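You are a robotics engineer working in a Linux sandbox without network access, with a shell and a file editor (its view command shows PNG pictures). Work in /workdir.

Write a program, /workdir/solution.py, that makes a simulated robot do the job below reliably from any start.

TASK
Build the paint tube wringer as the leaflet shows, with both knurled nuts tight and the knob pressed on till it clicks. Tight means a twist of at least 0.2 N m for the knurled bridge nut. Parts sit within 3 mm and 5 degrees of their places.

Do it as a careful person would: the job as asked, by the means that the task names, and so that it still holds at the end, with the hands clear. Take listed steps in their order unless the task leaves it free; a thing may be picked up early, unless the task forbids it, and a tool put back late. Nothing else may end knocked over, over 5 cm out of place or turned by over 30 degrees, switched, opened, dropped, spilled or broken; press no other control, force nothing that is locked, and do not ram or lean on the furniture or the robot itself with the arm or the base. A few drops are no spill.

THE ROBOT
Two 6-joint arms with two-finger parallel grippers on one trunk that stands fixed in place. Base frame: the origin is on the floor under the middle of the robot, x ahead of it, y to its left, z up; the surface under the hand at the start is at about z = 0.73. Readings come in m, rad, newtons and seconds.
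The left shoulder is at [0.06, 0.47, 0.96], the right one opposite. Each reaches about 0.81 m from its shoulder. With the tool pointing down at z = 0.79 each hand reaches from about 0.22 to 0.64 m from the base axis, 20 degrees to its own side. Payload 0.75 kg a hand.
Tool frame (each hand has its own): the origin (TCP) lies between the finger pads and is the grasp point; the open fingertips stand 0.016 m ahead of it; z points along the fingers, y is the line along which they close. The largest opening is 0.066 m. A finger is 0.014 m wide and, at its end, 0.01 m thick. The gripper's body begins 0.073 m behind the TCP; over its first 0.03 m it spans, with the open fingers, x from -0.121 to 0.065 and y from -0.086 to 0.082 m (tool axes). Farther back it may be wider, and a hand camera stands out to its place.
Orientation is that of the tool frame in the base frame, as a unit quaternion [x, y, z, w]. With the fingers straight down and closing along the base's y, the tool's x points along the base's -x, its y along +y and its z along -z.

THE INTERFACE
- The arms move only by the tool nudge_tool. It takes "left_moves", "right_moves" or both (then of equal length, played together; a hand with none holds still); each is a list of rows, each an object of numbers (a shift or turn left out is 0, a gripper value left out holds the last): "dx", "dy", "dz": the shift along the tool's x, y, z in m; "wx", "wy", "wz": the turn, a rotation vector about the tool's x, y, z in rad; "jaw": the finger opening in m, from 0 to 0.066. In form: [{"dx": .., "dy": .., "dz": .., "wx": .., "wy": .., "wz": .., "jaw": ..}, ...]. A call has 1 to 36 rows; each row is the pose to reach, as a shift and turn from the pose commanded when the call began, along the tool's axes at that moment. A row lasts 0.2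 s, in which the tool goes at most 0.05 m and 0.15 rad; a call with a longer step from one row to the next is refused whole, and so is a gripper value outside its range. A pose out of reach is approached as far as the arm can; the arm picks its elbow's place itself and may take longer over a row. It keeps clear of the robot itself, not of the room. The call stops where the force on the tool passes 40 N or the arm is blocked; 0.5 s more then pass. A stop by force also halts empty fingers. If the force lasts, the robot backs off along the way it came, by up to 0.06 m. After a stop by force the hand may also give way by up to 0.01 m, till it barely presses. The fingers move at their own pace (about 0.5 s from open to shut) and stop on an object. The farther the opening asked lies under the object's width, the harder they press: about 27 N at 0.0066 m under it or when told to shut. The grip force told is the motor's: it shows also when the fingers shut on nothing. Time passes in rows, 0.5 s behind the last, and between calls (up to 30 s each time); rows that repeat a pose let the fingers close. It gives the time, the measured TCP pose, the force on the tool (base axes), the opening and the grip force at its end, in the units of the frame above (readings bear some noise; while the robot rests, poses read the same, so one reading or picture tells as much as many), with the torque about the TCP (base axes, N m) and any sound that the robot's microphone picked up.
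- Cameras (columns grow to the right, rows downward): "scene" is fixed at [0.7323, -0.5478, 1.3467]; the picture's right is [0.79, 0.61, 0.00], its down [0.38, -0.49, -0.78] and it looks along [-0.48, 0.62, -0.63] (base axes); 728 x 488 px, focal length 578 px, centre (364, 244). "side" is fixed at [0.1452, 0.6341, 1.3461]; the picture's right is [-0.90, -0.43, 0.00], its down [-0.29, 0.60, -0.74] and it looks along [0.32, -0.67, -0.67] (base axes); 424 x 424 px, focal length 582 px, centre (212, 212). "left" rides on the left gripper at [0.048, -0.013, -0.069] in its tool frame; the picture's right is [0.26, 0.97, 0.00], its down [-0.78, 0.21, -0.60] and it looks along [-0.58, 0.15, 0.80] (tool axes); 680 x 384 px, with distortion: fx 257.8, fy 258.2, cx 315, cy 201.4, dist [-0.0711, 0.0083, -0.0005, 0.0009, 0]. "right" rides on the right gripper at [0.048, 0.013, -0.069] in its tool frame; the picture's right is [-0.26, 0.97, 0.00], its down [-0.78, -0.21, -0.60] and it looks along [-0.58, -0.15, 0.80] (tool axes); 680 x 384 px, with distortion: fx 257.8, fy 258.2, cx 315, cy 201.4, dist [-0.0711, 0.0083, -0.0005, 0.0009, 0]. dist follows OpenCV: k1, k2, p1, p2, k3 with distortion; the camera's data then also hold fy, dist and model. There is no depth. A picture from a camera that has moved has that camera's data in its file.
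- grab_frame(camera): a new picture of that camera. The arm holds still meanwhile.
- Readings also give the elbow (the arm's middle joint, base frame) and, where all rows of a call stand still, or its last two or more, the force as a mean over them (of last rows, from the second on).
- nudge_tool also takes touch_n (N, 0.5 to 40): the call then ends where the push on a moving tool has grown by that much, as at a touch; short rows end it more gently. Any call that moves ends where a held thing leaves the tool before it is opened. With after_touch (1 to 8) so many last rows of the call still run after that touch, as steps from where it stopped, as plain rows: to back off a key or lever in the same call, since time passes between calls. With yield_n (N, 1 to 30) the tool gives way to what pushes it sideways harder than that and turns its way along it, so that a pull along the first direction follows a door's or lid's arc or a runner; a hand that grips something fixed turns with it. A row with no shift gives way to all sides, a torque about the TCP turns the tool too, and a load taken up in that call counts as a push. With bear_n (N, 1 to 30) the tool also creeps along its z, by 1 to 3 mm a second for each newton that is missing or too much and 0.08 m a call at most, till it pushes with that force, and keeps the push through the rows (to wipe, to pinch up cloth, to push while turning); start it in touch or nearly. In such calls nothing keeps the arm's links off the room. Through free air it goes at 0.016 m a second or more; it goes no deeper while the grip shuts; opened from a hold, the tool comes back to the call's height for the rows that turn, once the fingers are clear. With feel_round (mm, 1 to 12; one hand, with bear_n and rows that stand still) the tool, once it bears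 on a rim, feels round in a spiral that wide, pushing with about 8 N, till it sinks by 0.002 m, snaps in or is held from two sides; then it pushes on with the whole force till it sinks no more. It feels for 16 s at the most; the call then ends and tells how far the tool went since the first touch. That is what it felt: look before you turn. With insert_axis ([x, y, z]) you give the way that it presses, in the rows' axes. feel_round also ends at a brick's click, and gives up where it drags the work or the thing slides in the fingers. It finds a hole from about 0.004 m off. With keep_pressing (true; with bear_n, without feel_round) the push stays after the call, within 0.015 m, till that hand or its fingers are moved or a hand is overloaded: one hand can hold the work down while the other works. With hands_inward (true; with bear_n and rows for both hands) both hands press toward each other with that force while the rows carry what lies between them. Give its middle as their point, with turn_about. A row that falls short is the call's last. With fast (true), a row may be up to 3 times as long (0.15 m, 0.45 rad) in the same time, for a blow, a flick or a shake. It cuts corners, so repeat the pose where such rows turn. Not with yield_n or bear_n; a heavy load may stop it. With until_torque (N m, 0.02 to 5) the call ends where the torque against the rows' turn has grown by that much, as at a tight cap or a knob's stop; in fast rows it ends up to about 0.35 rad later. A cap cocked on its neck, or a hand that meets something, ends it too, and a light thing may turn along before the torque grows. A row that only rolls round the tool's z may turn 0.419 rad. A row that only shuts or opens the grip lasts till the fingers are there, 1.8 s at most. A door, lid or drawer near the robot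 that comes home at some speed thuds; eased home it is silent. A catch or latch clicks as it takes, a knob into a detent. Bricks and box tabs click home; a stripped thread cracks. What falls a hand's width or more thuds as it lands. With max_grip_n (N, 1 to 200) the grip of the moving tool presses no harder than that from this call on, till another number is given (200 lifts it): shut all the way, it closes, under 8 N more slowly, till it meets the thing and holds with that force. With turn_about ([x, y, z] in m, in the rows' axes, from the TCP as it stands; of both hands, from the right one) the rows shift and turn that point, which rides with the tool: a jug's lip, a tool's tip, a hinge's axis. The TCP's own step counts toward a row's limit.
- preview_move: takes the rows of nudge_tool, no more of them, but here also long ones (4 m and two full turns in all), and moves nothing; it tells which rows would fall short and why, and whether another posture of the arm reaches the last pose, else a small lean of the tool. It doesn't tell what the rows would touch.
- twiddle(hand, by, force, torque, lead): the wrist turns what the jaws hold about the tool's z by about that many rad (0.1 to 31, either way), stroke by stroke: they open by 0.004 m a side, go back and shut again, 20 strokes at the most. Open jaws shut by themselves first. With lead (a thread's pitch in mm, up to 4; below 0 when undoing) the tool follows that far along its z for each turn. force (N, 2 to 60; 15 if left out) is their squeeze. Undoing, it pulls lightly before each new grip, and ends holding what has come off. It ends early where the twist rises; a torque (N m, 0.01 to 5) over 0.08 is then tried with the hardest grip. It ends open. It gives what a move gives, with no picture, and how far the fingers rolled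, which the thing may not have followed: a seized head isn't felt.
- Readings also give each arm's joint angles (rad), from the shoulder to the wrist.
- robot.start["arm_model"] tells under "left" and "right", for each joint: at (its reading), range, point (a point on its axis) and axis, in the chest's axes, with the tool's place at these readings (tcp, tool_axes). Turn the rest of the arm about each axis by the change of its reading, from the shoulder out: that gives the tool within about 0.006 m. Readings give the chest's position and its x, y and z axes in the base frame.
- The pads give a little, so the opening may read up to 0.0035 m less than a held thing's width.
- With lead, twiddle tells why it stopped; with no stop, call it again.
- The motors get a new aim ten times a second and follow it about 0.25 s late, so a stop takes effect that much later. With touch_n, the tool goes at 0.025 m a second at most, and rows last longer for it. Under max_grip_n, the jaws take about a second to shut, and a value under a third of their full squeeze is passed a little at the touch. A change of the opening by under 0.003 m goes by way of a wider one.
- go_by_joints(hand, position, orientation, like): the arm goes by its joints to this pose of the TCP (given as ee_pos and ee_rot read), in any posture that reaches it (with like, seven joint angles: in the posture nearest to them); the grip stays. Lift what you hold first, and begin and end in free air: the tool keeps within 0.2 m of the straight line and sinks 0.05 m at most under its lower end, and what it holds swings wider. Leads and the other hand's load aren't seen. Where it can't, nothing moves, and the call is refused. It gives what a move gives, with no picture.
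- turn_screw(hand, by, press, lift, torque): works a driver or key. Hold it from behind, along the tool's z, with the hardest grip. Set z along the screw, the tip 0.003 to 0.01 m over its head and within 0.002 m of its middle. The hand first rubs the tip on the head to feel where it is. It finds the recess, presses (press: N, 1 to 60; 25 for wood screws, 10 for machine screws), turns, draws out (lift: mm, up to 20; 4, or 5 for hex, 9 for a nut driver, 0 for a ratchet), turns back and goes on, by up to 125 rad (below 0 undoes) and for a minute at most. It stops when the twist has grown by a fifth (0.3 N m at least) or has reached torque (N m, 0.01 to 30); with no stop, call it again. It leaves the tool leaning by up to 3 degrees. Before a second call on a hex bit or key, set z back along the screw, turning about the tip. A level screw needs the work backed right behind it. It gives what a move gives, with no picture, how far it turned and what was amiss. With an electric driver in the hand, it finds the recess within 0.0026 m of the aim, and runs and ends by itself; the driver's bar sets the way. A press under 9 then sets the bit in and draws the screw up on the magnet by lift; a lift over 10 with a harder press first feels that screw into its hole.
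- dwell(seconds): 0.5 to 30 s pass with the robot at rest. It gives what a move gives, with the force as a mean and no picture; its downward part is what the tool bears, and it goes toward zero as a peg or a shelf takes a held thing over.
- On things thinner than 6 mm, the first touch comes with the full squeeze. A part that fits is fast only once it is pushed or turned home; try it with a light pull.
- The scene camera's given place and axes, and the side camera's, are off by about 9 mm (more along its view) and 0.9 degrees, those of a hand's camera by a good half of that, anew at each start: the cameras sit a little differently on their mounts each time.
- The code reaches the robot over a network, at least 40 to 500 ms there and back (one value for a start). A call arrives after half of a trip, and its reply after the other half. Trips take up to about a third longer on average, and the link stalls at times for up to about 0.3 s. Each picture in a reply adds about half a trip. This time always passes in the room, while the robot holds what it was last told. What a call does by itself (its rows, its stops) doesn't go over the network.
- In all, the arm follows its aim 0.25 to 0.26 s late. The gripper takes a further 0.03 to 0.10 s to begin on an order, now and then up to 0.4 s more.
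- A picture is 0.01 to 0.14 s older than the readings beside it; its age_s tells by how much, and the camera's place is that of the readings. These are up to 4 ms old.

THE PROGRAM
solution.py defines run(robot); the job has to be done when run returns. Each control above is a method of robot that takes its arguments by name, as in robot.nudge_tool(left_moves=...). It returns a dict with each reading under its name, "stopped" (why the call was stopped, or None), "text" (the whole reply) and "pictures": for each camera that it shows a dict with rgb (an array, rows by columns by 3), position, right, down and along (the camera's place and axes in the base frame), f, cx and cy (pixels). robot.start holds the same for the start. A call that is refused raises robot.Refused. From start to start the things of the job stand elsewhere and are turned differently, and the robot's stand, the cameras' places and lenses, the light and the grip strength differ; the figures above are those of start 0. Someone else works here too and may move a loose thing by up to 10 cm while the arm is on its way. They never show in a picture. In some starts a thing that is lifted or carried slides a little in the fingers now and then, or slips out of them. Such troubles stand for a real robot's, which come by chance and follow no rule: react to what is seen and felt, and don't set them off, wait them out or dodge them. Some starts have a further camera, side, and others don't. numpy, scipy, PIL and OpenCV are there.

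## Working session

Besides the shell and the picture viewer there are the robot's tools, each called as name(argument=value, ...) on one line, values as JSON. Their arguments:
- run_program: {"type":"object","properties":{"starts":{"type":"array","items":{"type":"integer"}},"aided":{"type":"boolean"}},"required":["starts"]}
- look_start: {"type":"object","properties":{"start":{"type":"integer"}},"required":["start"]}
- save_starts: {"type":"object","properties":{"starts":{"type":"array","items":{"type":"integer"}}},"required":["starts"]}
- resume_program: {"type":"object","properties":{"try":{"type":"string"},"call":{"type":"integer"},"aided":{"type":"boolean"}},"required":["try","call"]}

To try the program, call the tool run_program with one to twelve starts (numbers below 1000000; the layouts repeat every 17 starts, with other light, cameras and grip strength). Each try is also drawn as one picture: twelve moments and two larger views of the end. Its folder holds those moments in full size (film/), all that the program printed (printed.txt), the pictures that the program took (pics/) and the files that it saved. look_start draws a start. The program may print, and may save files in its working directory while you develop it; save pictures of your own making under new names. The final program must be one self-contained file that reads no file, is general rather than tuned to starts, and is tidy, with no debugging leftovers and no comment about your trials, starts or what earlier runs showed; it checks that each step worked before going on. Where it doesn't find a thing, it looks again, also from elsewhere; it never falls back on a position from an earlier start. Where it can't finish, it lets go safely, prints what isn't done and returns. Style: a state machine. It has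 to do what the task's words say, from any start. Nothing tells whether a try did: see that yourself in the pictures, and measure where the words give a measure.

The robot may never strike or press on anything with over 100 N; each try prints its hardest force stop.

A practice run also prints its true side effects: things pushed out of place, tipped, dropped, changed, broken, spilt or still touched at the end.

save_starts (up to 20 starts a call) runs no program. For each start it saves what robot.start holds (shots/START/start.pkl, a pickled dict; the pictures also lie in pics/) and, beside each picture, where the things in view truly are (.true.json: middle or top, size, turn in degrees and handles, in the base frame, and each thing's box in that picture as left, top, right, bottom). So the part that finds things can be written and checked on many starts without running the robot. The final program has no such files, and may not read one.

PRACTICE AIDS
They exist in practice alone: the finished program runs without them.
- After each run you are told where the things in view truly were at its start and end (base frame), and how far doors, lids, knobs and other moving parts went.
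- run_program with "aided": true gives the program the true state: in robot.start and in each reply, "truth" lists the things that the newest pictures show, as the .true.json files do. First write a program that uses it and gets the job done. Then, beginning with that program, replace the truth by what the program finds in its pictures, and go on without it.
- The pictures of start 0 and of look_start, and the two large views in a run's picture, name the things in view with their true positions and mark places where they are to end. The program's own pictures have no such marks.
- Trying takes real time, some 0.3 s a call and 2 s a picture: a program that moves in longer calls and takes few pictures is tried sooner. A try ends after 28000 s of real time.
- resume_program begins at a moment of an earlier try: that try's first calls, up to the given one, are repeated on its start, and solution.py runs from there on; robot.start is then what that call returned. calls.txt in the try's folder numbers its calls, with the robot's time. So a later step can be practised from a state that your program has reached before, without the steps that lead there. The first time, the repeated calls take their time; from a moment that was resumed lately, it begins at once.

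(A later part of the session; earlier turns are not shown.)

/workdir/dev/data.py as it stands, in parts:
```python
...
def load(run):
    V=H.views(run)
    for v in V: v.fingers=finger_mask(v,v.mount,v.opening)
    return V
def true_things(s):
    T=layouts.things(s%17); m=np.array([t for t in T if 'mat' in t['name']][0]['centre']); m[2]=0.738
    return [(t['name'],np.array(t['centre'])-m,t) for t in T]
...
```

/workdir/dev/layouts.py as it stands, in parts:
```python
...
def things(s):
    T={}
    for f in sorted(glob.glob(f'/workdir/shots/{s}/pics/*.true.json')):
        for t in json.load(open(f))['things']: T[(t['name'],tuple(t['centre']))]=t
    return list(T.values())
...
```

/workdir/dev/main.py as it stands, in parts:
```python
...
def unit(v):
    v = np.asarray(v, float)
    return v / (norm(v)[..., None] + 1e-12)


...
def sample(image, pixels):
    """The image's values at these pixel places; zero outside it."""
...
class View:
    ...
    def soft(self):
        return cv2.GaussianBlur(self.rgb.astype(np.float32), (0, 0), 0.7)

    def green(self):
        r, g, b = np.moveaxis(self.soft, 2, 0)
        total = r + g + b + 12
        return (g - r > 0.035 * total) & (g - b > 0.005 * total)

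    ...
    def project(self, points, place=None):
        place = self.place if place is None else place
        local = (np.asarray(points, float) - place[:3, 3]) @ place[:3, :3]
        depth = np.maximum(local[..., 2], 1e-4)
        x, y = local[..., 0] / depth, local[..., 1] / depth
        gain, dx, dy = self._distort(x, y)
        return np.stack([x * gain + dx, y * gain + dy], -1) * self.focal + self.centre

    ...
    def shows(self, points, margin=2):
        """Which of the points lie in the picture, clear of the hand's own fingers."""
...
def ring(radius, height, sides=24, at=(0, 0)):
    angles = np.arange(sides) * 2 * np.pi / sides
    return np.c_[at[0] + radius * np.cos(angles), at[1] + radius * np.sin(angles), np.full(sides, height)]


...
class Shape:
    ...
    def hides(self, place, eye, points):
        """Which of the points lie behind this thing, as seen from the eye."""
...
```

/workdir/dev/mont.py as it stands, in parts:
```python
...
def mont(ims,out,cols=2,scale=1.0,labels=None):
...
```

```bash
cd /workdir && cat solution.py; cat dev/harness.py dev/data.py dev/show.py dev/layouts.py dev/mont.py; ls runs/020_start3 runs/020_start3/*; cat runs/020_start3/printed.txt; python3 dev/layouts.py
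```

```text
import sys; sys.path.insert(0,'/workdir/dev')
from exp import *
def run(robot):
    robot,L,R=resume(robot,'007_start3/state_111.pkl')
    B=pose(rot_z(np.radians(157.4))@rot_y(0.283),[.12025,.0076,.00655]); F=np.eye(4)
    grip=pose(rot_z(-np.pi/2)@DOWN,[0,0,0.0185])@pose(None,[-0.0035,0,0])
    cands=[B@pose(rot_z(a))@grip for a in(0,np.pi)]; print([(L.reaches(G),L.stretch(G),L.joints(G)) for G in cands])
    a=0 if L.reaches(cands[0],0.6) else np.pi
    back=lambda G,d:G@pose(None,[0,0,-d])
    if not L.reaches(cands[0],0.6) and not L.reaches(cands[1],0.6):
        grip=pose(turn([np.radians(-20),0,0]),[0,0,0.0025])@pose(rot_z(-np.pi/2)@DOWN,[0,0,0.016])@pose(None,[-0.0035,0,0])
    for a,lean in [(a,l) for l in (0,10,-10,20,-20,30,-30) for a in (0,np.pi)]:
        grip=pose(turn([np.radians(lean),0,0]),[0,0,0.0025+0.005*abs(np.sin(np.radians(lean)))])@pose(rot_z(a-np.pi/2)@DOWN,[0,0,0.016])@pose(None,[-0.0035,0,0])
        if L.reaches(B@grip) and L.reaches(up(SEAT['bridge']@grip,0.03)) and L.reaches(back(B@grip,0.05),0.602): break
    print(a,lean); G=B@grip
    def pull(G):
        while L.stretch(G)>0.598: G=shifted(G,unit((L.root-G[:3,3])*[1,1,0])*0.003)
        return G
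    L.set_jaws(0.058); L.move(up(L.tool,0.03),pull(up(back(G,0.05),0.08)),back(G,0.05)); v=L.look()
    B2,s=fit(BRIDGE,B,[v],[3e-3,3e-3,3e-4,.01,.01,.05],[(FRAME,F)]); print('bridge',s,gap(B2,B)*1e3); G=B2@grip
    L.move(back(G,0.012)); L.move(back(G,0.006)); L.move(G,speed=0.004); print('err',gap(L.tool,G)*1e3); T=L.tool
    L.set_jaws(0); print(L.opening); L.look(); L.move(back(G,0.04),pull(up(back(G,0.04),0.08)),speed=0.015)
    held=inverse(T)@B2
    goal=lambda h:F@up(SEAT['bridge'],h)@inverse(held)
    L.move(goal(0.04)); held,F=in_hand(L,BRIDGE,held,F,ROLL); tell(robot,'bridge')
    H.dump((L,R,held,F),f'state_{robot.n}.pkl'); print('calls',robot.n)
    for h in (0.03,0.026,0.023): L.move(goal(h),speed=0.006); print(h,gap(L.tool@held,F@SEAT['bridge'])*1e3)
    held,F=in_hand(L,BRIDGE,held,F,ROLL)
    for h in (0.021,0.018,0.014,0.008,0.003,-0.001): L.move(goal(h),speed=0.004,free=False); print(h,gap(L.tool@held,F@SEAT['bridge'])*1e3,L.force,[l for l in L.reply['text'].splitlines() if 'sound' in l or 'hear' in l])
    held,F=in_hand(L,BRIDGE,held,F,ROLL); tell(robot,'bridge','frame')
    L.set_jaws(0.06); L.move(back(L.tool,0.06)); L.look(); tell(robot,'bridge','frame'); L.move(park(L))
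    H.dump((L,R,F),f'state_{robot.n}.pkl'); print('calls',robot.n)
"""dev only: logs views, counts calls, pickles state"""
import pickle, sys, os, time, numpy as np
np.set_printoptions(precision=2,suppress=True,linewidth=190)
class Proxy:
    def __init__(s,robot): s._r=robot; s.start=robot.start; s.Refused=robot.Refused; s.n=0; s.truth=robot.start.get('truth'); s.f=open('replies.txt','a')
    def __getattr__(s,k):
        if k.startswith('__'): raise AttributeError(k)
        def f(**kw):
            s.n+=1
            r=getattr(s._r,k)(**kw)
            if r.get('truth'): s.truth=r['truth']
            t=[l for l in r['text'].splitlines() if not l.startswith(('chest','left_elbow','right_elbow','left joints','right joints','truth'))]
            print(s.n,k,{a:(b if not a.endswith('moves') else len(b)) for a,b in kw.items()},' | '.join(t),file=s.f,flush=True)
            return r
        return f
class P(pickle.Pickler):
    def persistent_id(s,o): return 'robot' if isinstance(o,Proxy) else None
def dump(o,name):
    with open(name,'wb') as f: P(f).dump(o)
def load(name,robot=None):
    class U(pickle.Unpickler):
        def persistent_load(s,i): return robot
    with open(name,'rb') as f: return U(f).load()
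VIEWS=[]
def log_views(main):
    look=main.Arm.look
    def f(self,*a,**k):
        v=look(self,*a,**k); v.side=self.side; v.call=self.robot.n; v.opening=self.opening; v.truth=self.robot.truth; v.mount=self.model.mount
        os.makedirs('views',exist_ok=True); dump(v,f'views/{v.call:04d}.pkl'); return v
    main.Arm.look=f
def views(run):
    import glob
    return [load(f) for f in sorted(glob.glob(f'/workdir/runs/{run}/views/*.pkl'))]
import sys; sys.path.insert(0,'/workdir/dev')
from exp import *
from mont import mont
import layouts,glob
def load(run):
    V=H.views(run)
    for v in V: v.fingers=finger_mask(v,v.mount,v.opening)
    return V
def true_things(s):
    T=layouts.things(s%17); m=np.array([t for t in T if 'mat' in t['name']][0]['centre']); m[2]=0.738
    return [(t['name'],np.array(t['centre'])-m,t) for t in T]
def overlay(v,items,size=(340,260),zoom=None,centre=None,draw=True,gamma=0.7):
    sh,pl=items[0]; px=v.project(carry(pl,sh.corners)); c=(px.min(0)+px.max(0))/2 if centre is None else v.project(np.array(centre))
    z=zoom or min(6,0.85*min(np.array(size)/(px.max(0)-px.min(0))))
    M=np.array([[z,0,size[0]/2-z*c[0]],[0,z,size[1]/2-z*c[1]]])
    im=cv2.warpAffine((255*(v.rgb[...,::-1]/255)**gamma).astype(np.uint8),M,size,flags=cv2.INTER_CUBIC)
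    for k,(sh,pl) in enumerate(items if draw else []):
        P,T,o=sh.edges(pl,v,items[:k]+items[k+1:])
        for p,oo in zip(v.project(P)@M[:,:2].T+M[:,2],o): cv2.circle(im,tuple((p*8).round().astype(int)),6,(255,255,0) if oo else (0,255,0),-1,cv2.LINE_AA,3)
    return im
def refine(build,P,groups,free,iters=6,spread=None,span=4):
    """groups: [[pose, views, others]]; refines the named params together with the poses"""
    P=dict(P)
    for it in range(iters):
        sh=build(**P); V0=sh.corners
        # barycentric weights of samples
        W=np.zeros((len(sh.points),len(V0)))
        for i,(p,t) in enumerate(zip(sh.points,sh.tangents)):
            on=np.nonzero(norm(np.cross(V0-p,t))<2e-7)[0]; s=(V0[on]-p)@t
            if (s<0).any() and (s>0).any():
                a=on[s<0][s[s<0].argmax()]; b=on[s>0][s[s>0].argmin()]; sa,sb=s[s<0].max(),s[s>0].min(); W[i,a]=sb/(sb-sa); W[i,b]=-sa/(sb-sa)
        hole=W.sum(1)==0; D=[]
        for k in free:
            s2=build(**{**P,k:P[k]+0.01}); d=W@(s2.corners-V0)/0.01
            if hole.any(): d[hole]=(s2.points[-hole.sum():]-sh.points[hole])/0.01
            D.append(d)
        D=np.array(D); N=np.eye(len(free))/1.5**2; g=np.zeros(len(free)); sc=[]
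        for G in groups:
            sp=G[3] if len(G)>3 else spread
            G[0],s=fit(sh,G[0],G[1],sp,G[2],spans=(span,3)); sc.append(s); pl=G[0]; A=[];b=[];w=[]
            for v in G[1]:
                pts,tan,_=sh.edges(pl,v,G[2])
                if not len(pts): continue
                idx=np.array([norm(sh.points-p).argmin() for p in carry(inverse(pl),pts)])
                px,ac,off,st=edge_peaks(v,pts,tan,span)
                sl=np.stack([((v.project(pts+1e-5*e)-px)*ac).sum(1) for e in np.eye(3)],1)/1e-5
                width=1.6 if it<iters//2 else 0.9
                be=st*np.exp(-(off/width)**2/2); be/=be.sum(1,keepdims=True)+0.15
                A.append(np.c_[np.einsum('kij,ij->ik',D[:,idx]@pl[:3,:3].T,sl),sl,np.cross(pts-pl[:3,3],sl)]); b.append((be*off).sum(1)); w.append(be.sum(1))
            A,b,w=map(np.concatenate,(A,b,w)); n=len(free); Hh=A.T@(A*w[:,None]); gg=A.T@b
            Hp=Hh[n:,n:]+np.diag(1/np.array(sp)**2); K=Hh[:n,n:]@np.linalg.inv(Hp)
            N+=Hh[:n,:n]-K@Hh[n:,:n]; g+=gg[:n]-K@gg[n:]
        d=np.linalg.solve(N,g)
        for k,x in zip(free,d): P[k]=round(P[k]+1.3*x,3)
    print('scores',np.array(sc)); print({k:(round(float(P[k]),2),round(float(s),2)) for k,s in zip(free,np.sqrt(np.diag(np.linalg.inv(N))))})
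    return P
import sys; sys.path.insert(0,'/workdir/dev')
from main import *
import harness as H
from mont import mont
run=sys.argv[1]; V=H.views(run); idx=eval(sys.argv[2]) if len(sys.argv)>2 else range(len(V))
cols=int(sys.argv[3]) if len(sys.argv)>3 else 2; sc=float(sys.argv[4]) if len(sys.argv)>4 else 1
crop=eval(sys.argv[5]) if len(sys.argv)>5 else None
print(len(V),[v.call for v in V])
f=lambda im: im if crop is None else im[crop[1]:crop[3],crop[0]:crop[2]]
mont([np.ascontiguousarray(f(V[i].rgb)[...,::-1]) for i in idx],'/workdir/v/a.png',cols,sc,[f'{i} c{V[i].call} {V[i].side} {V[i].located}' for i in idx])
import json,glob,numpy as np
def things(s):
    T={}
    for f in sorted(glob.glob(f'/workdir/shots/{s}/pics/*.true.json')):
        for t in json.load(open(f))['things']: T[(t['name'],tuple(t['centre']))]=t
    return list(T.values())
if __name__=='__main__':
  for s in range(17):
    T=things(s); m=np.array([t for t in T if 'mat' in t['name']][0]['centre'])
    def d(p,z): return '%3d/%3d'%tuple(1000*np.linalg.norm([p[0]-.06,p[1]-y,z+.2-.96]) for y in(.47,-.47))
    o=f'{s:2d} mat {m[0]:.2f},{m[1]:5.2f} stL {d(m+[.036,.041,0],.83)} stR {d(m+[.036,-.041,0],.83)}'
    for t in T:
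        n={'black bridge':'B','knurled bridge nut':'N','cream knob':'K'}.get(t['name'])
        if n: c=np.array(t['centre']); o+=f" |{n} {1e3*(c[0]-m[0]):4.0f},{1e3*(c[1]-m[1]):4.0f} t{t['tilt']:2d} {d(c,.755)}"+(f" y{t['yaw']:4.0f}" if n=='B' else '')
    print(o)
import sys,pickle,cv2,numpy as np
def mont(ims,out,cols=2,scale=1.0,labels=None):
    o=[]
    for i,im in enumerate(ims):
        im=cv2.resize(im,None,fx=scale,fy=scale,interpolation=cv2.INTER_CUBIC) if scale!=1 else im.copy()
        if labels: cv2.putText(im,str(labels[i]),(4,16),0,0.5,(0,255,255),1,cv2.LINE_AA)
        o.append(im)
    h=max(i.shape[0] for i in o); w=max(i.shape[1] for i in o)
    o=[cv2.copyMakeBorder(i,0,h-i.shape[0],0,w-i.shape[1],0) for i in o]
    while len(o)%cols: o.append(np.zeros_like(o[0]))
    cv2.imwrite(out,np.vstack([np.hstack(o[i:i+cols]) for i in range(0,len(o),cols)]))
if __name__=='__main__':
    log=pickle.load(open(sys.argv[1],'rb'))
    idx=eval(sys.argv[2]); cols=int(sys.argv[3]) if len(sys.argv)>3 else 2; sc=float(sys.argv[4]) if len(sys.argv)>4 else 1
    mont([np.ascontiguousarray(log[i]['pic']['rgb'][...,::-1]) for i in idx],'/workdir/v/a.png',cols,sc,[f"{i} {log[i]['tag']} {log[i]['cam']}" for i in idx])
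runs/020_start3/calls.txt
runs/020_start3/film.png
runs/020_start3/printed.txt
runs/020_start3/replies.txt
runs/020_start3/solution.py
runs/020_start3/state_123.pkl
runs/020_start3/state_140.pkl

runs/020_start3:
calls.txt
film
film.png
pics
printed.txt
replies.txt
solution.py
state_123.pkl
state_140.pkl
views

runs/020_start3/film:
00_203s.png
01_204s.png
02_204s.png
03_216s.png
04_233s.png
05_234s.png
06_234s.png
07_247s.png
08_249s.png
09_254s.png
10_254s.png
11_259s.png

runs/020_start3/pics:
139_scene.json
139_scene.png
142_left.json
142_left.png
148_left.json
148_left.png
152_left.json
152_left.png
153_scene.json
153_scene.png
157_left.json
157_left.png
165_left.json
165_left.png
166_scene.json
166_scene.png
169_left.json
169_left.png
170_scene.json
170_scene.png

runs/020_start3/views:
0114.pkl
0119.pkl
0122.pkl
0127.pkl
0134.pkl
0138.pkl
[(np.True_, np.float64(0.5289346405048738), array([-0.9 ,  0.88,  1.21,  0.23,  0.77, -2.17])), (np.True_, np.float64(0.5322431264730753), array([-0.91,  0.89,  1.19,  0.23,  0.78,  0.96]))]
0 0
bridge 0.5381084145466067 [ 0.03  0.07 -0.24 -2.52 -2.06 -1.  ]
err [  3.97 -13.27  26.03 -46.83 -28.93  -1.47]
0.0
  held 0.36 [-2.02  1.09 -2.11] [-1.5  -4.96  0.27] frame 0.70 [0.15 0.25] -0.02 True
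   T bridge [120   7   7] y67 t16 ; nut [-126 -248    7] y-92 t0 ; nut [ -37 -150    7] y69 t0
calls 123
0.03 [ 0.75  2.95 23.63 11.14  0.21  1.84]
0.026 [  2.91  -2.59  28.57 -10.07  -9.88   0.31]
0.023 [ 0.02 -1.13 21.17  2.53  0.28 -1.94]
  held 0.29 [-0.88 -0.8  -0.18] [ 1.15 -3.99 -0.39] frame 0.66 [0.18 0.22] -0.04 True
0.021 [-0.34  1.4  19.59  3.04  4.15 -1.31] [-3.6  5.4  0.2] []
0.018 [-0.26  1.14 14.21  6.25  0.95  1.77] [ 1.7 -1.8  0.7] []
0.014 [-0.06  0.73 11.93  3.41 -1.73 -0.74] [ 0.2 -1.2  1.8] []
0.008 [ 0.23  0.11  6.84  2.03 -0.44 -0.07] [ 1.9 -1.3  1.3] []
0.003 [-0.8   1.66  0.05  3.73 -2.12  0.98] [ 0.2 -0.5  0.6] []
-0.001 [-0.92  0.92 -2.55  2.34 -0.78  1.35] [ 1.8 -0.3  1.9] []
  held 0.34 [ 1.76  1.18 -1.82] [-1.58  1.86 -0.07] frame 0.69 [0.14 0.23] 0.0 True
   T bridge [120   7   7] y67 t16 ; nut [-126 -248    7] y-92 t0 ; nut [ -37 -150    7] y69 t0 ; frame [ 3  0 46] y-90 t0
   T bridge [120   7   7] y67 t16 ; nut [-126 -248    7] y-92 t0 ; nut [ -37 -150    7] y69 t0 ; frame [ 3  0 46] y-90 t0
calls 140
 0 mat 0.39, 0.03 stL 545/656 stR 608/591 |B   26,-259 t15 784/429 y 139 |N  102,  77 t 0 564/720 |N -114,-247 t 0 720/332 |K -107,  25 t 0 471/570
 1 mat 0.44, 0.03 stL 580/686 stR 639/623 |B   -1,-221 t16 761/470 y 120 |N -115, -59 t 0 565/514 |N  121, -80 t 0 722/653 |K  103,  85 t 0 599/758
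 2 mat 0.49, 0.08 stL 586/755 stR 638/693 |B  -95,-266 t 0 736/439 y  -7 |N  106, 154 t 0 585/884 |N -144,-183 t 0 640/465 |K  147,-106 t 0 760/728
 3 mat 0.34, 0.03 stL 513/630 stR 579/561 |B  120,   7 t16 589/645 y  67 |N -126,-248 t 0 705/295 |N  -37,-150 t 0 638/426 |K   57,-115 t 0 649/511
 4 mat 0.39, 0.08 stL 510/698 stR 569/630 |B   95,-106 t16 653/614 y -20 |N  -12,-206 t 0 675/468 |N -146,-157 t 0 577/433 |K  -98, -59 t 0 505/543
 5 mat 0.34, 0.13 stL 440/718 stR 499/645 |B   33,-140 t 5 573/556 y -79 |N  136,-158 t 0 648/606 |N  -62,-146 t 0 532/503 |K  -42,-273 t39 657/404
 6 mat 0.44, 0.03 stL 580/686 stR 639/623 |B -137,-239 t 7 721/356 y  88 |N -118, 117 t 0 415/670 |N  123,-111 t 0 746/635 |K -127, -20 t 0 525/542
 7 mat 0.44,-0.07 stL 653/610 stR 717/553 |B   21,-162 t 4 808/466 y -80 |N   35,-267 t44 907/435 |N  147, -19 t 0 768/650 |K -130,-200 t 0 781/320
 8 mat 0.34, 0.13 stL 440/718 stR 499/645 |B   94,-167 t 2 630/572 y-172 |N  107,-104 t 0 589/629 |N   -1, -97 t 0 518/575 |K   72,-231 t 0 670/509
 9 mat 0.49, 0.18 stL 532/836 stR 575/770 |B   85,-217 t16 722/672 y-164 |N  153,  74 t 0 621/929 |N  -35,-248 t 0 667/563 |K -119,-253 t 0 625/504
10 mat 0.49, 0.18 stL 532/836 stR 575/770 |B   18,-116 t16 604/697 y-180 |N   89, -38 t 0 613/802 |N   17,-294 t 0 735/571 |K  -66,-301 t 0 694/504
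11 mat 0.49,-0.02 stL 650/680 stR 709/623 |B   19,-151 t16 782/539 y 122 |N  109, -77 t 0 782/655 |N -143, -33 t 0 596/506 |K  107,-162 t 0 844/609
12 mat 0.44, 0.08 stL 547/726 stR 603/661 |B  139, -51 t16 681/719 y  89 |N  116, 158 t 0 547/864 |N -101,-215 t 0 666/435 |K  -56,-331 t 0 790/391
13 mat 0.39, 0.08 stL 510/698 stR 569/630 |B   96,-259 t33 776/515 y 178 |N  -15,-258 t 0 720/429 |N  140, -76 t 0 661/667 |K  -67,-192 t 0 638/444
14 mat 0.44, 0.03 stL 580/686 stR 639/623 |B  -48,-264 t14 778/407 y-126 |N  102,  98 t 0 591/768 |N  120,  35 t 0 643/732 |K -142,-147 t 0 633/425
15 mat 0.44,-0.02 stL 616/647 stR 678/587 |B   56,-228 t 4 840/489 y  14 |N  100, -78 t 0 743/607 |N   -2,-109 t 0 708/509 |K -135,-271 t39 799/303
16 mat 0.44, 0.13 stL 517/767 stR 568/700 |B   36,-276 t13 743/527 y -86 |N  124,  56 t 0 578/827 |N -109, -42 t 0 468/620 |K -126, 121 t 0 335/764
```

View /workdir/start0/pics/000_scene.png

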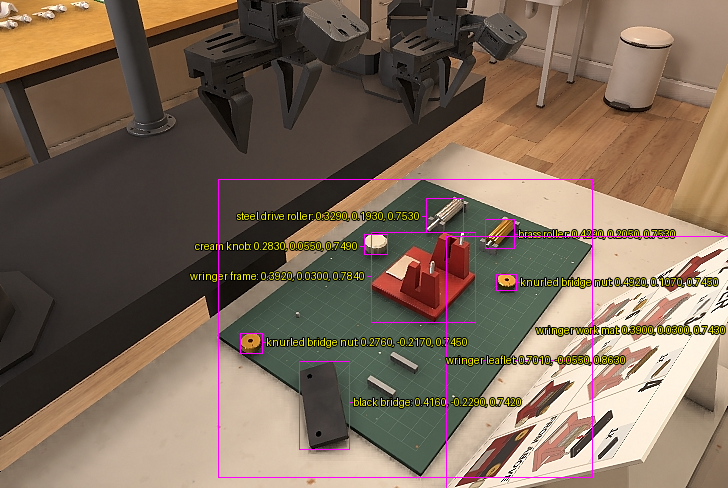

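View /workdir/runs/020_start3/film.png

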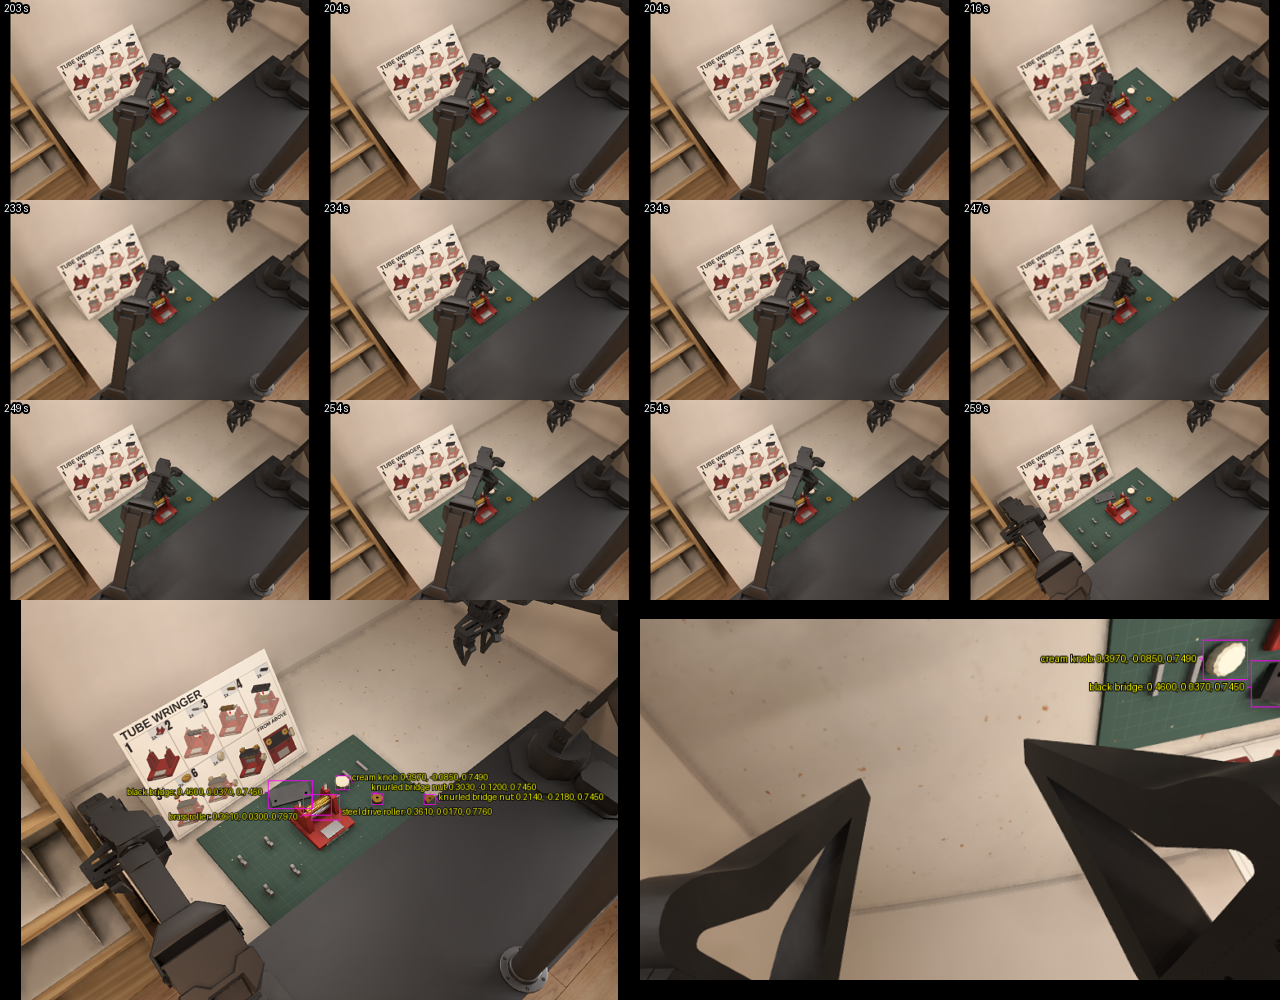

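```bash
cd /workdir && head -12 runs/020_start3/replies.txt | cut -c1-700; python3 dev/show.py 020_start3 "[0,1]" 2 1
```

```text
112 nudge_tool {'left_moves': 3} clock: 205.6 | left_ee_pos: [0.3576, 0.0205, 0.9019] | left_ee_rot: [0.718, 0.696, 0.017, 0.028] | left_contact_force: [-1.4, 2.0, -1.3] | left_mean force: [-0.99, 0.84, -1.59] | left_ft_torque: [0.02, -0.05, 0.03] | left_gripper_width: 0.0581 | left_gripper_force: 0.0 | left_joint angles: [1.002, 0.679, 0.0, 1.077, -0.045, 1.339, -0.59] | right_ee_pos: [0.3376, -0.4438, 1.0095] | right_ee_rot: [0.02, 0.999, 0.019, 0.027] | right_contact_force: [0.2, -0.2, 0.3] | right_mean force: [0.11, 0.01, 0.13] | right_ft_torque: [-0.02, -0.02, 0.01] | right_gripper_width: 0.066 | right_gripper_force: 0.0 | right_joint angles: [0.07, -0.284, 0.0, 2.042, 0.037, 1.326, 0.1
113 nudge_tool {'left_moves': 36} clock: 213.7 | left_ee_pos: [0.4393, 0.0369, 0.8159] | left_ee_rot: [-0.531, 0.83, -0.137, 0.097] | left_contact_force: [0.9, -0.7, 2.0] | left_ft_torque: [0.04, 0.02, 0.01] | left_gripper_width: 0.0581 | left_gripper_force: 0.0 | left_joint angles: [0.909, 0.754, 0.0, 1.278, -0.225, 0.829, 2.175] | right_ee_pos: [0.3376, -0.4438, 1.0095] | right_ee_rot: [0.02, 0.999, 0.02, 0.027] | right_contact_force: [-0.1, 0.5, 0.9] | right_ft_torque: [0.0, -0.02, 0.0] | right_gripper_width: 0.066 | right_gripper_force: 0.0 | right_joint angles: [0.07, -0.284, 0.0, 2.042, 0.037, 1.326, 0.101]
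114 grab_frame {'camera': 'left'} taken
115 nudge_tool {'left_moves': 3} clock: 215.7 | left_ee_pos: [0.4454, 0.0292, 0.7901] | left_ee_rot: [-0.522, 0.836, -0.14, 0.096] | left_contact_force: [-8.5, 9.8, 16.4] | left_ft_torque: [0.2, 0.98, -0.32] | left_gripper_width: 0.0581 | left_gripper_force: 0.1 | left_joint angles: [0.906, 0.826, 0.0, 1.234, -0.222, 0.791, 2.154] | right_ee_pos: [0.3376, -0.4438, 1.0095] | right_ee_rot: [0.02, 0.999, 0.02, 0.027] | right_contact_force: [0.4, -0.7, -0.3] | right_ft_torque: [0.02, -0.03, 0.04] | right_gripper_width: 0.066 | right_gripper_force: 0.0 | right_joint angles: [0.07, -0.284, 0.0, 2.042, 0.037, 1.326, 0.101]
116 nudge_tool {'left_moves': 2} clock: 216.9 | left_ee_pos: [0.4484, 0.0258, 0.791] | left_ee_rot: [-0.524, 0.833, -0.148, 0.096] | left_contact_force: [-11.5, 10.1, 23.4] | left_ft_torque: [0.51, 1.52, -0.31] | left_gripper_width: 0.0581 | left_gripper_force: 0.0 | left_joint angles: [0.906, 0.833, 0.0, 1.222, -0.225, 0.784, 2.162] | right_ee_pos: [0.3376, -0.4438, 1.0095] | right_ee_rot: [0.02, 0.999, 0.02, 0.027] | right_contact_force: [0.2, -0.4, -0.1] | right_ft_torque: [0.02, 0.0, -0.01] | right_gripper_width: 0.066 | right_gripper_force: 0.0 | right_joint angles: [0.07, -0.284, 0.0, 2.042, 0.037, 1.326, 0.101]
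117 nudge_tool {'left_moves': 11} clock: 219.9 | left_ee_pos: [0.4539, 0.0171, 0.7918] | left_ee_rot: [-0.525, 0.83, -0.164, 0.095] | left_contact_force: [-7.3, 4.9, 25.2] | left_ft_torque: [0.93, 1.84, 0.02] | left_gripper_width: 0.0581 | left_gripper_force: 0.1 | left_joint angles: [0.906, 0.85, 0.0, 1.192, -0.223, 0.761, 2.169] | right_ee_pos: [0.3376, -0.4438, 1.0095] | right_ee_rot: [0.02, 0.999, 0.02, 0.027] | right_contact_force: [0.1, -0.1, -0.3] | right_ft_torque: [0.0, -0.01, 0.01] | right_gripper_width: 0.066 | right_gripper_force: 0.0 | right_joint angles: [0.07, -0.284, 0.0, 2.042, 0.037, 1.326, 0.101]
118 nudge_tool {'left_moves': 3} clock: 221.8 | left_ee_pos: [0.4548, 0.0155, 0.7913] | left_ee_rot: [-0.526, 0.829, -0.165, 0.094] | left_contact_force: [-4.9, 2.4, 23.5] | left_mean force: [-6.24, 3.46, 23.39] | left_ft_torque: [0.86, 1.73, 0.1] | left_gripper_width: 0.0 | left_gripper_force: 15.7 | left_joint angles: [0.906, 0.855, 0.0, 1.185, -0.22, 0.763, 2.168] | right_ee_pos: [0.3376, -0.4438, 1.0095] | right_ee_rot: [0.02, 0.999, 0.02, 0.027] | right_contact_force: [-0.6, 0.4, 0.0] | right_mean force: [-0.08, 0.03, -0.14] | right_ft_torque: [-0.03, -0.02, -0.01] | right_gripper_width: 0.066 | right_gripper_force: 0.1 | right_joint angles: [0.07, -0.284, 0.0, 2.042, 0.037, 1.326, 0.10
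119 grab_frame {'camera': 'left'} taken
120 nudge_tool {'left_moves': 12} clock: 225.7 | left_ee_pos: [0.4408, 0.0381, 0.8756] | left_ee_rot: [-0.528, 0.833, -0.132, 0.098] | left_contact_force: [-0.1, -0.6, -2.1] | left_ft_torque: [0.01, 0.0, 0.02] | left_gripper_width: 0.0 | left_gripper_force: 15.8 | left_joint angles: [0.906, 0.674, 0.0, 1.21, -0.201, 0.979, 2.124] | right_ee_pos: [0.3376, -0.4438, 1.0096] | right_ee_rot: [0.02, 0.999, 0.02, 0.027] | right_contact_force: [-0.8, -0.3, 1.1] | right_ft_torque: [-0.01, 0.0, 0.0] | right_gripper_width: 0.066 | right_gripper_force: 0.0 | right_joint angles: [0.07, -0.284, 0.0, 2.042, 0.037, 1.326, 0.101]
121 nudge_tool {'left_moves': 32} clock: 232.9 | left_ee_pos: [0.3499, 0.0313, 0.8843] | left_ee_rot: [0.711, 0.703, 0.019, -0.012] | left_contact_force: [-0.8, 1.1, 0.3] | left_ft_torque: [0.06, 0.0, 0.04] | left_gripper_width: 0.0 | left_gripper_force: 15.5 | left_joint angles: [0.998, 0.703, 0.0, 1.089, -0.033, 1.379, -0.576] | right_ee_pos: [0.3376, -0.4438, 1.0096] | right_ee_rot: [0.02, 0.999, 0.02, 0.027] | right_contact_force: [-0.1, 0.3, 0.3] | right_ft_torque: [-0.01, -0.02, 0.05] | right_gripper_width: 0.066 | right_gripper_force: 0.0 | right_joint angles: [0.07, -0.284, 0.0, 2.042, 0.037, 1.326, 0.101]
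122 grab_frame {'camera': 'left'} taken
123 grab_frame {'camera': 'scene'} taken
6 [114, 119, 122, 127, 134, 138]
```

```bash
cd /workdir
cat > dev/mos.py <<'E'
from data import *
def mosaic(V,z,xs,ys):
    P=np.stack(np.meshgrid(xs,ys,[z],indexing='ij'),-1)[:,:,0]
    S=[]
    for v in V:
        ok=v.shows(P)&(unit(v.place[:3,3]-P)[...,2]>0.45)
        g=v.green(); lvl=np.median(v.soft[g].sum(1)) if g.any() else 200
        S.append(np.where(ok[...,None],sample(v.soft,v.project(P))*200/lvl,np.nan))
    import warnings; warnings.simplefilter('ignore')
    return np.nan_to_num(np.nanmedian(S,0))
if __name__=='__main__':
    ims=[]
    for run in sys.argv[2:]:
        V=[v for v in load(run) if v.located]
        xs=np.arange(0.22,-0.22,-0.0008); ys=np.arange(0.3,-0.36,-0.0008)
        im=(255*(mosaic(V,float(sys.argv[1]),xs,ys)[...,::-1].clip(0,255)/255)**0.7).astype(np.uint8).copy()
        for x in np.arange(-0.2,0.21,0.05): r=int((0.22-x)/0.0008); cv2.line(im,(0,r),(8,r),(0,255,255)); cv2.putText(im,f'{x*1e3:.0f}',(8,r+4),0,0.35,(0,255,255))
        for y in np.arange(-0.35,0.3,0.05): c=int((0.3-y)/0.0008); cv2.line(im,(c,0),(c,8),(0,255,255)); cv2.putText(im,f'{y*1e3:.0f}',(c-10,18),0,0.35,(0,255,255))
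        ims.append(im)
    mont(ims,'/workdir/v/a.png',2)
E
cd dev && time python3 mos.py 0.008 019_start19 019_start22 019_start24 019_start29; python3 - <<'E'
import layouts,numpy as np
for s in range(17):
    T=layouts.things(s); m=np.array([t for t in T if 'mat' in t['name']][0]['centre'])
    l=[t for t in T if 'leaflet' in t['name']][0]
    print(s,((np.array(l['centre'])-m)*1e3).round(),l['size'],l['yaw'],l['tilt'], sorted(set(t['name'] for t in T)) if s==0 else len(T))
E
```

```text
0 [311. -85. 120.] [0.42, 0.193, 0.265] -95.0 0 ['black bridge', 'brass roller', 'cream knob', 'knurled bridge nut', 'steel drive roller', 'wringer frame', 'wringer leaflet', 'wringer work mat']
real	1m1.884s
user	0m22.408s
sys	0m38.386s
Traceback (most recent call last):
  File "<stdin>", line 4, in <module>
IndexError: list index out of range
```

View /workdir/v/a.png

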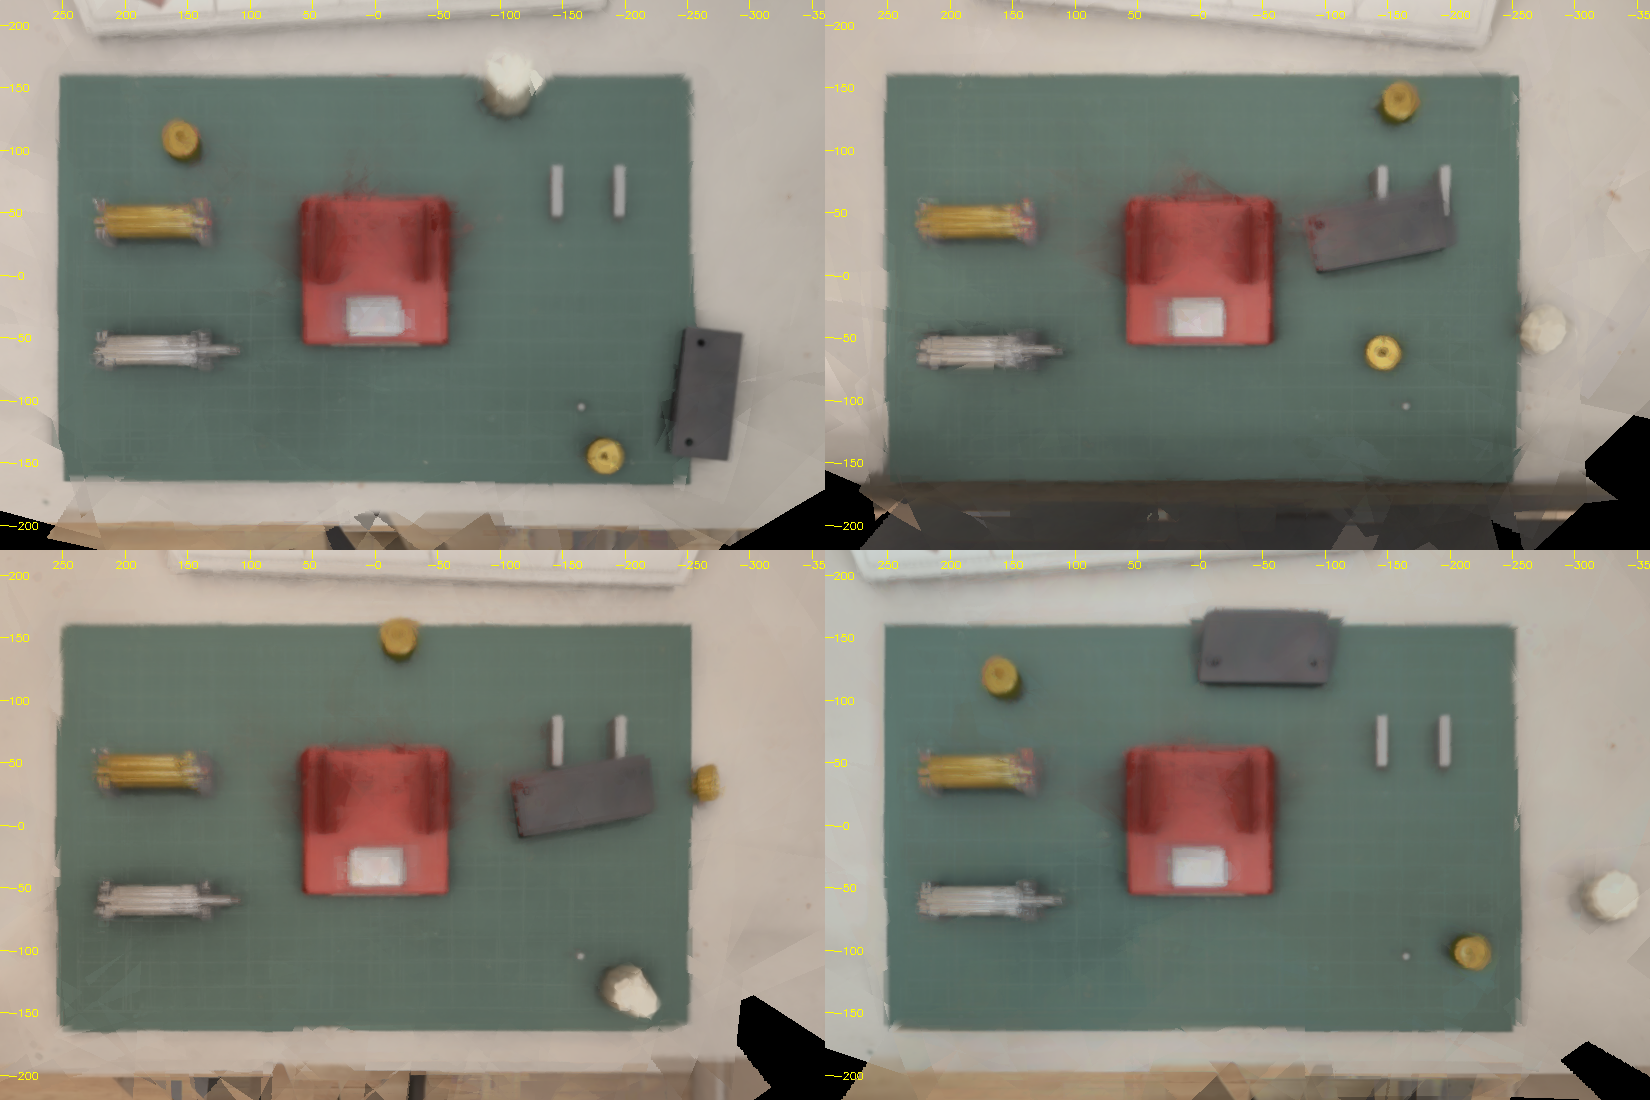

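```bash
cd /workdir/dev && cat > /tmp/slab.py <<'E'
import sys; sys.path.insert(0,'/workdir/dev')
from data import *
for run,mx in (('019_start22',.34),('019_start24',.44)):
    V=[v for v in load(run) if v.located]
    ys=np.arange(-0.3,0.3,0.01); R=[]
    xs=np.arange(0.12,0.24,0.001); zs=np.arange(0.74,0.88,0.001)
    S=np.zeros((len(xs),len(zs)))
    P=np.stack(np.meshgrid(xs-mx,zs-0.738,ys,indexing='ij'),-1)[...,[0,2,1]]
    for v in V:
        g=np.log(v.soft.sum(2)+30); m=np.hypot(cv2.Sobel(g,-1,1,0),cv2.Sobel(g,-1,0,1)).clip(0,1.2)
        S+=(sample(m,v.project(P))*v.shows(P)).mean(2)
    S2=S.copy()
    for k in range(4):
        i,j=np.unravel_index(S2.argmax(),S.shape); print(run,round(xs[i],3),round(zs[j],3),round(S[i,j],2)); S2[max(0,i-8):i+8,max(0,j-8):j+8]=0
    R.append(S)
    cv2.imwrite(f'/workdir/v/s{run[-2:]}.png',cv2.resize((S/S.max()*255).astype(np.uint8).T[::-1],None,fx=3,fy=3))
import layouts
for s in range(17):
    T=layouts.things(s); m=np.array([t for t in T if 'mat' in t['name']][0]['centre'])
    l=[t for t in T if 'leaflet' in t['name']]
    if l: l=l[0]; print(s,((np.array(l['centre'])-m)*1e3).round(),l['size'],l['yaw'],l['tilt'])
E
python3 /tmp/slab.py; cd ..; python3 dev/show.py 019_start22 "[0,2,7,10,11,12,13,24,26]" 3 0.7
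```

```text
019_start22 0.172 0.74 5.92
019_start22 0.177 0.771 4.18
019_start22 0.203 0.787 3.55
019_start22 0.177 0.835 3.46
019_start24 0.177 0.771 2.73
019_start24 0.238 0.74 2.69
019_start24 0.185 0.776 2.04
019_start24 0.168 0.765 2.03
0 [311. -85. 120.] [0.42, 0.193, 0.265] -95.0 0
3 [297.  88. 120.] [0.42, 0.193, 0.265] -89.0 0
4 [303.  36. 120.] [0.42, 0.193, 0.265] -89.0 0
5 [312. -32. 120.] [0.42, 0.193, 0.265] -96.0 0
7 [307. -47. 120.] [0.42, 0.193, 0.265] -92.0 0
8 [318. -52. 120.] [0.42, 0.193, 0.265] -100.0 0
9 [284.   0. 120.] [0.42, 0.193, 0.265] -90.0 0
10 [310.  77. 120.] [0.42, 0.193, 0.265] -86.0 0
13 [319.  46. 120.] [0.42, 0.193, 0.265] -80.0 0
15 [306.  -9. 120.] [0.42, 0.193, 0.265] -86.0 0
28 [5, 7, 9, 11, 13, 15, 17, 19, 21, 23, 25, 27, 29, 31, 34, 36, 38, 40, 42, 44, 46, 48, 50, 52, 54, 56, 58, 61]
```

View /workdir/v/a.png

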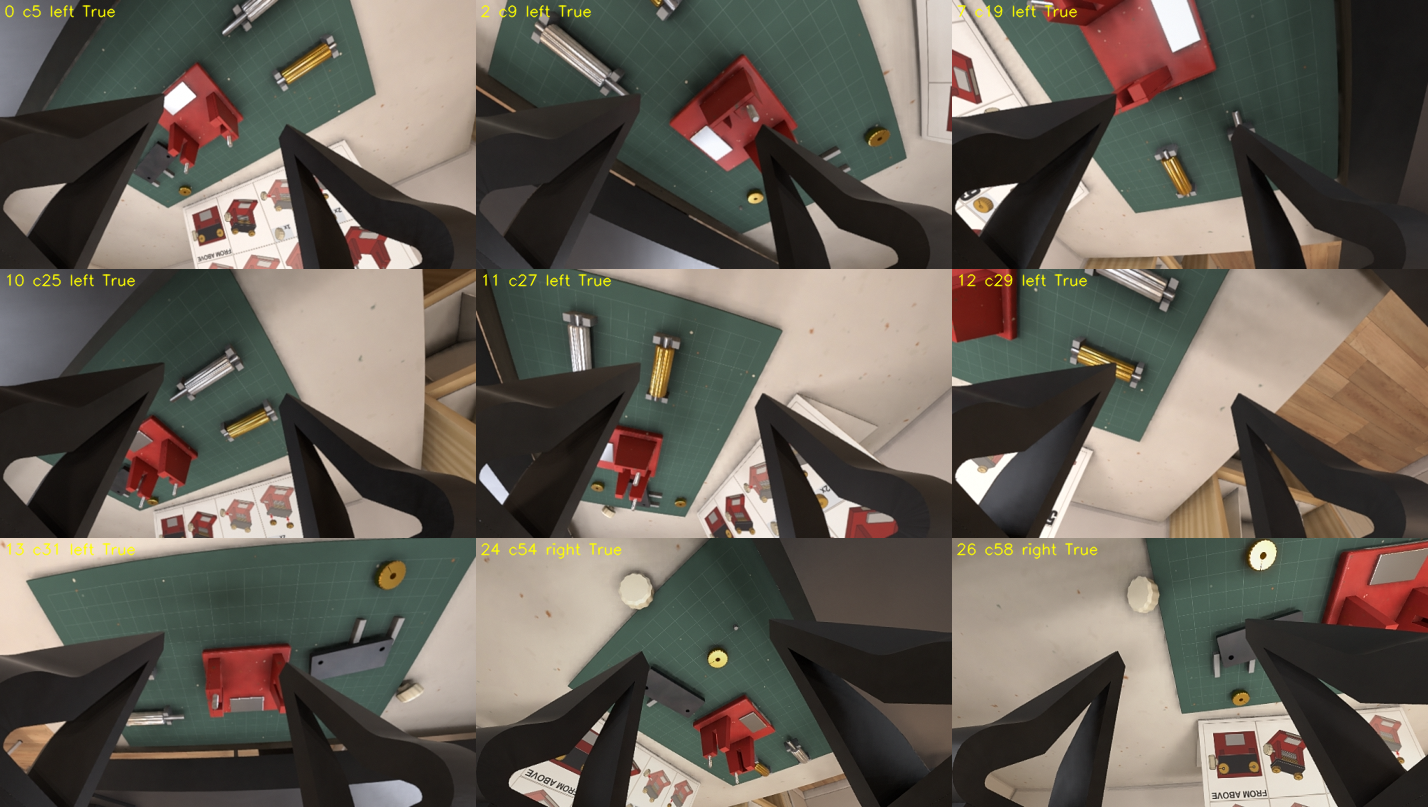

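```bash
cd /workdir/dev
cat > /tmp/col.py <<'E'
import sys; sys.path.insert(0,'/workdir/dev')
from data import *
D={}
for run in ('019_start19','019_start22','019_start24','019_start26','019_start27','019_start29','006_start3','006_start13'):
    s=int(run.split('start')[1]); T=true_things(s)
    for v in load(run):
        if not v.located: continue
        g=v.green(); ref=np.median(v.soft[g],0)
        def add(name,P):
            ok=v.shows(P)&~FRAME.hides(np.eye(4),v.place[:3,3],P)&(unit(v.place[:3,3]-P)[:,2]>0.45) if name!='frame' else v.shows(P)
            if ok.any(): D.setdefault(name,[]).append(np.log((sample(v.soft,v.project(P[ok]))+4)/(ref+4)))
        disc=np.r_[ring(.005,0,8),ring(.009,0,12)]
        for n,c,t in T:
            k={'black bridge':'bridge','knurled bridge nut':'nut','cream knob':'knob','brass roller':'brass','steel drive roller':'steel'}.get(n)
            if k: add(k,c+disc*(1 if k in('knob','bridge','nut') else .7)+[0,0,.003])
        add('frame',disc*.5+[-.03,.04,.015]); add('frame',disc*.5+[-.03,-.04,.015])
        add('table',disc*2+[0.05,0.31,-.008]); add('table',disc*2+[0.12,-0.33,-.008]);add('table',disc*2+[-0.12,-0.36,-.008]); add('mat',disc*2+[-0.12,0.2,0]); add('mat',disc*2+[0.12,0.21,0]); add('rail',disc*[1,.15,1]+[0.075,-0.195,.008])
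        D.setdefault('ref',[]).append(np.log(ref+4)[None])
im=np.full((700,1500,3),255,np.uint8)
cols=dict(bridge=(0,0,0),nut=(0,140,255),knob=(255,0,255),brass=(0,220,220),steel=(255,200,0),frame=(0,0,255),table=(160,160,160),mat=(0,160,0),rail=(255,0,0))
for k,x in D.items():
    x=np.concatenate(x); f=np.c_[x.mean(1),x[:,0]-x[:,1],x[:,1]-x[:,2]]
    print(f'{k:7s}',len(f),*[np.percentile(f[:,i],[3,15,50,85,97]) for i in range(3)])
    if k in cols:
        for l,a,b in f[np.random.permutation(len(f))[:700]]:
            cv2.circle(im,(int(150+a*350),int(550-b*330)),1,cols[k],-1); cv2.circle(im,(int(900+a*350),int(480-l*250)),1,cols[k],-1)
for a in np.arange(0,1.6,.25): cv2.putText(im,f'{a}',(int(150+a*350),690),0,.4,(0,0,0)); cv2.putText(im,f'{a}',(int(900+a*350),690),0,.4,(0,0,0)); cv2.putText(im,f'{a}',(0,int(550-a*330)),0,.4,(0,0,0)); cv2.putText(im,f'{a}',(760,int(480-a*250)),0,.4,(0,0,0))
cv2.imwrite('/workdir/v/a.png',im)
E
python3 /tmp/col.py
```

```text
steel   1740 [0.42 0.6  0.78 0.99 1.1 ] [0.21 0.24 0.27 0.31 0.34] [-0.12 -0.11 -0.07 -0.03  0.01]
brass   2014 [-0.15  0.02  0.3   0.63  0.79] [0.32 0.4  0.5  0.58 0.6 ] [0.27 0.47 0.72 0.95 1.12]
nut     3928 [-0.69 -0.07  0.22  0.57  0.97] [0.23 0.41 0.51 0.57 0.69] [-0.02  0.58  0.76  0.86  1.24]
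knob    1579 [0.7  0.83 0.98 1.09 1.15] [0.19 0.22 0.27 0.31 0.33] [-0.09 -0.03 -0.    0.03  0.05]
frame   6260 [-0.09  0.05  0.15  0.29  0.37] [0.89 0.98 1.13 1.24 1.33] [-0.11 -0.08 -0.03  0.01  0.05]
table   2741 [0.64 0.78 0.85 0.93 1.04] [0.28 0.29 0.3  0.31 0.32] [-0.04 -0.04 -0.03 -0.02 -0.01]
mat     2929 [-0.16 -0.05  0.08  0.16  0.27] [-0.02 -0.01  0.    0.01  0.03] [-0.01 -0.    0.01  0.01  0.02]
rail    2039 [0.09 0.47 0.65 0.72 0.76] [0.23 0.24 0.25 0.26 0.27] [-0.11 -0.1  -0.09 -0.09 -0.08]
ref     210 [4.26 4.32 4.41 4.49 4.65] [-0.31 -0.25 -0.21 -0.18 -0.14] [0.07 0.08 0.13 0.15 0.17]
bridge  2240 [-0.6  -0.35 -0.15  0.14  0.36] [0.22 0.23 0.25 0.28 0.33] [-0.16 -0.13 -0.11 -0.09 -0.04]
```

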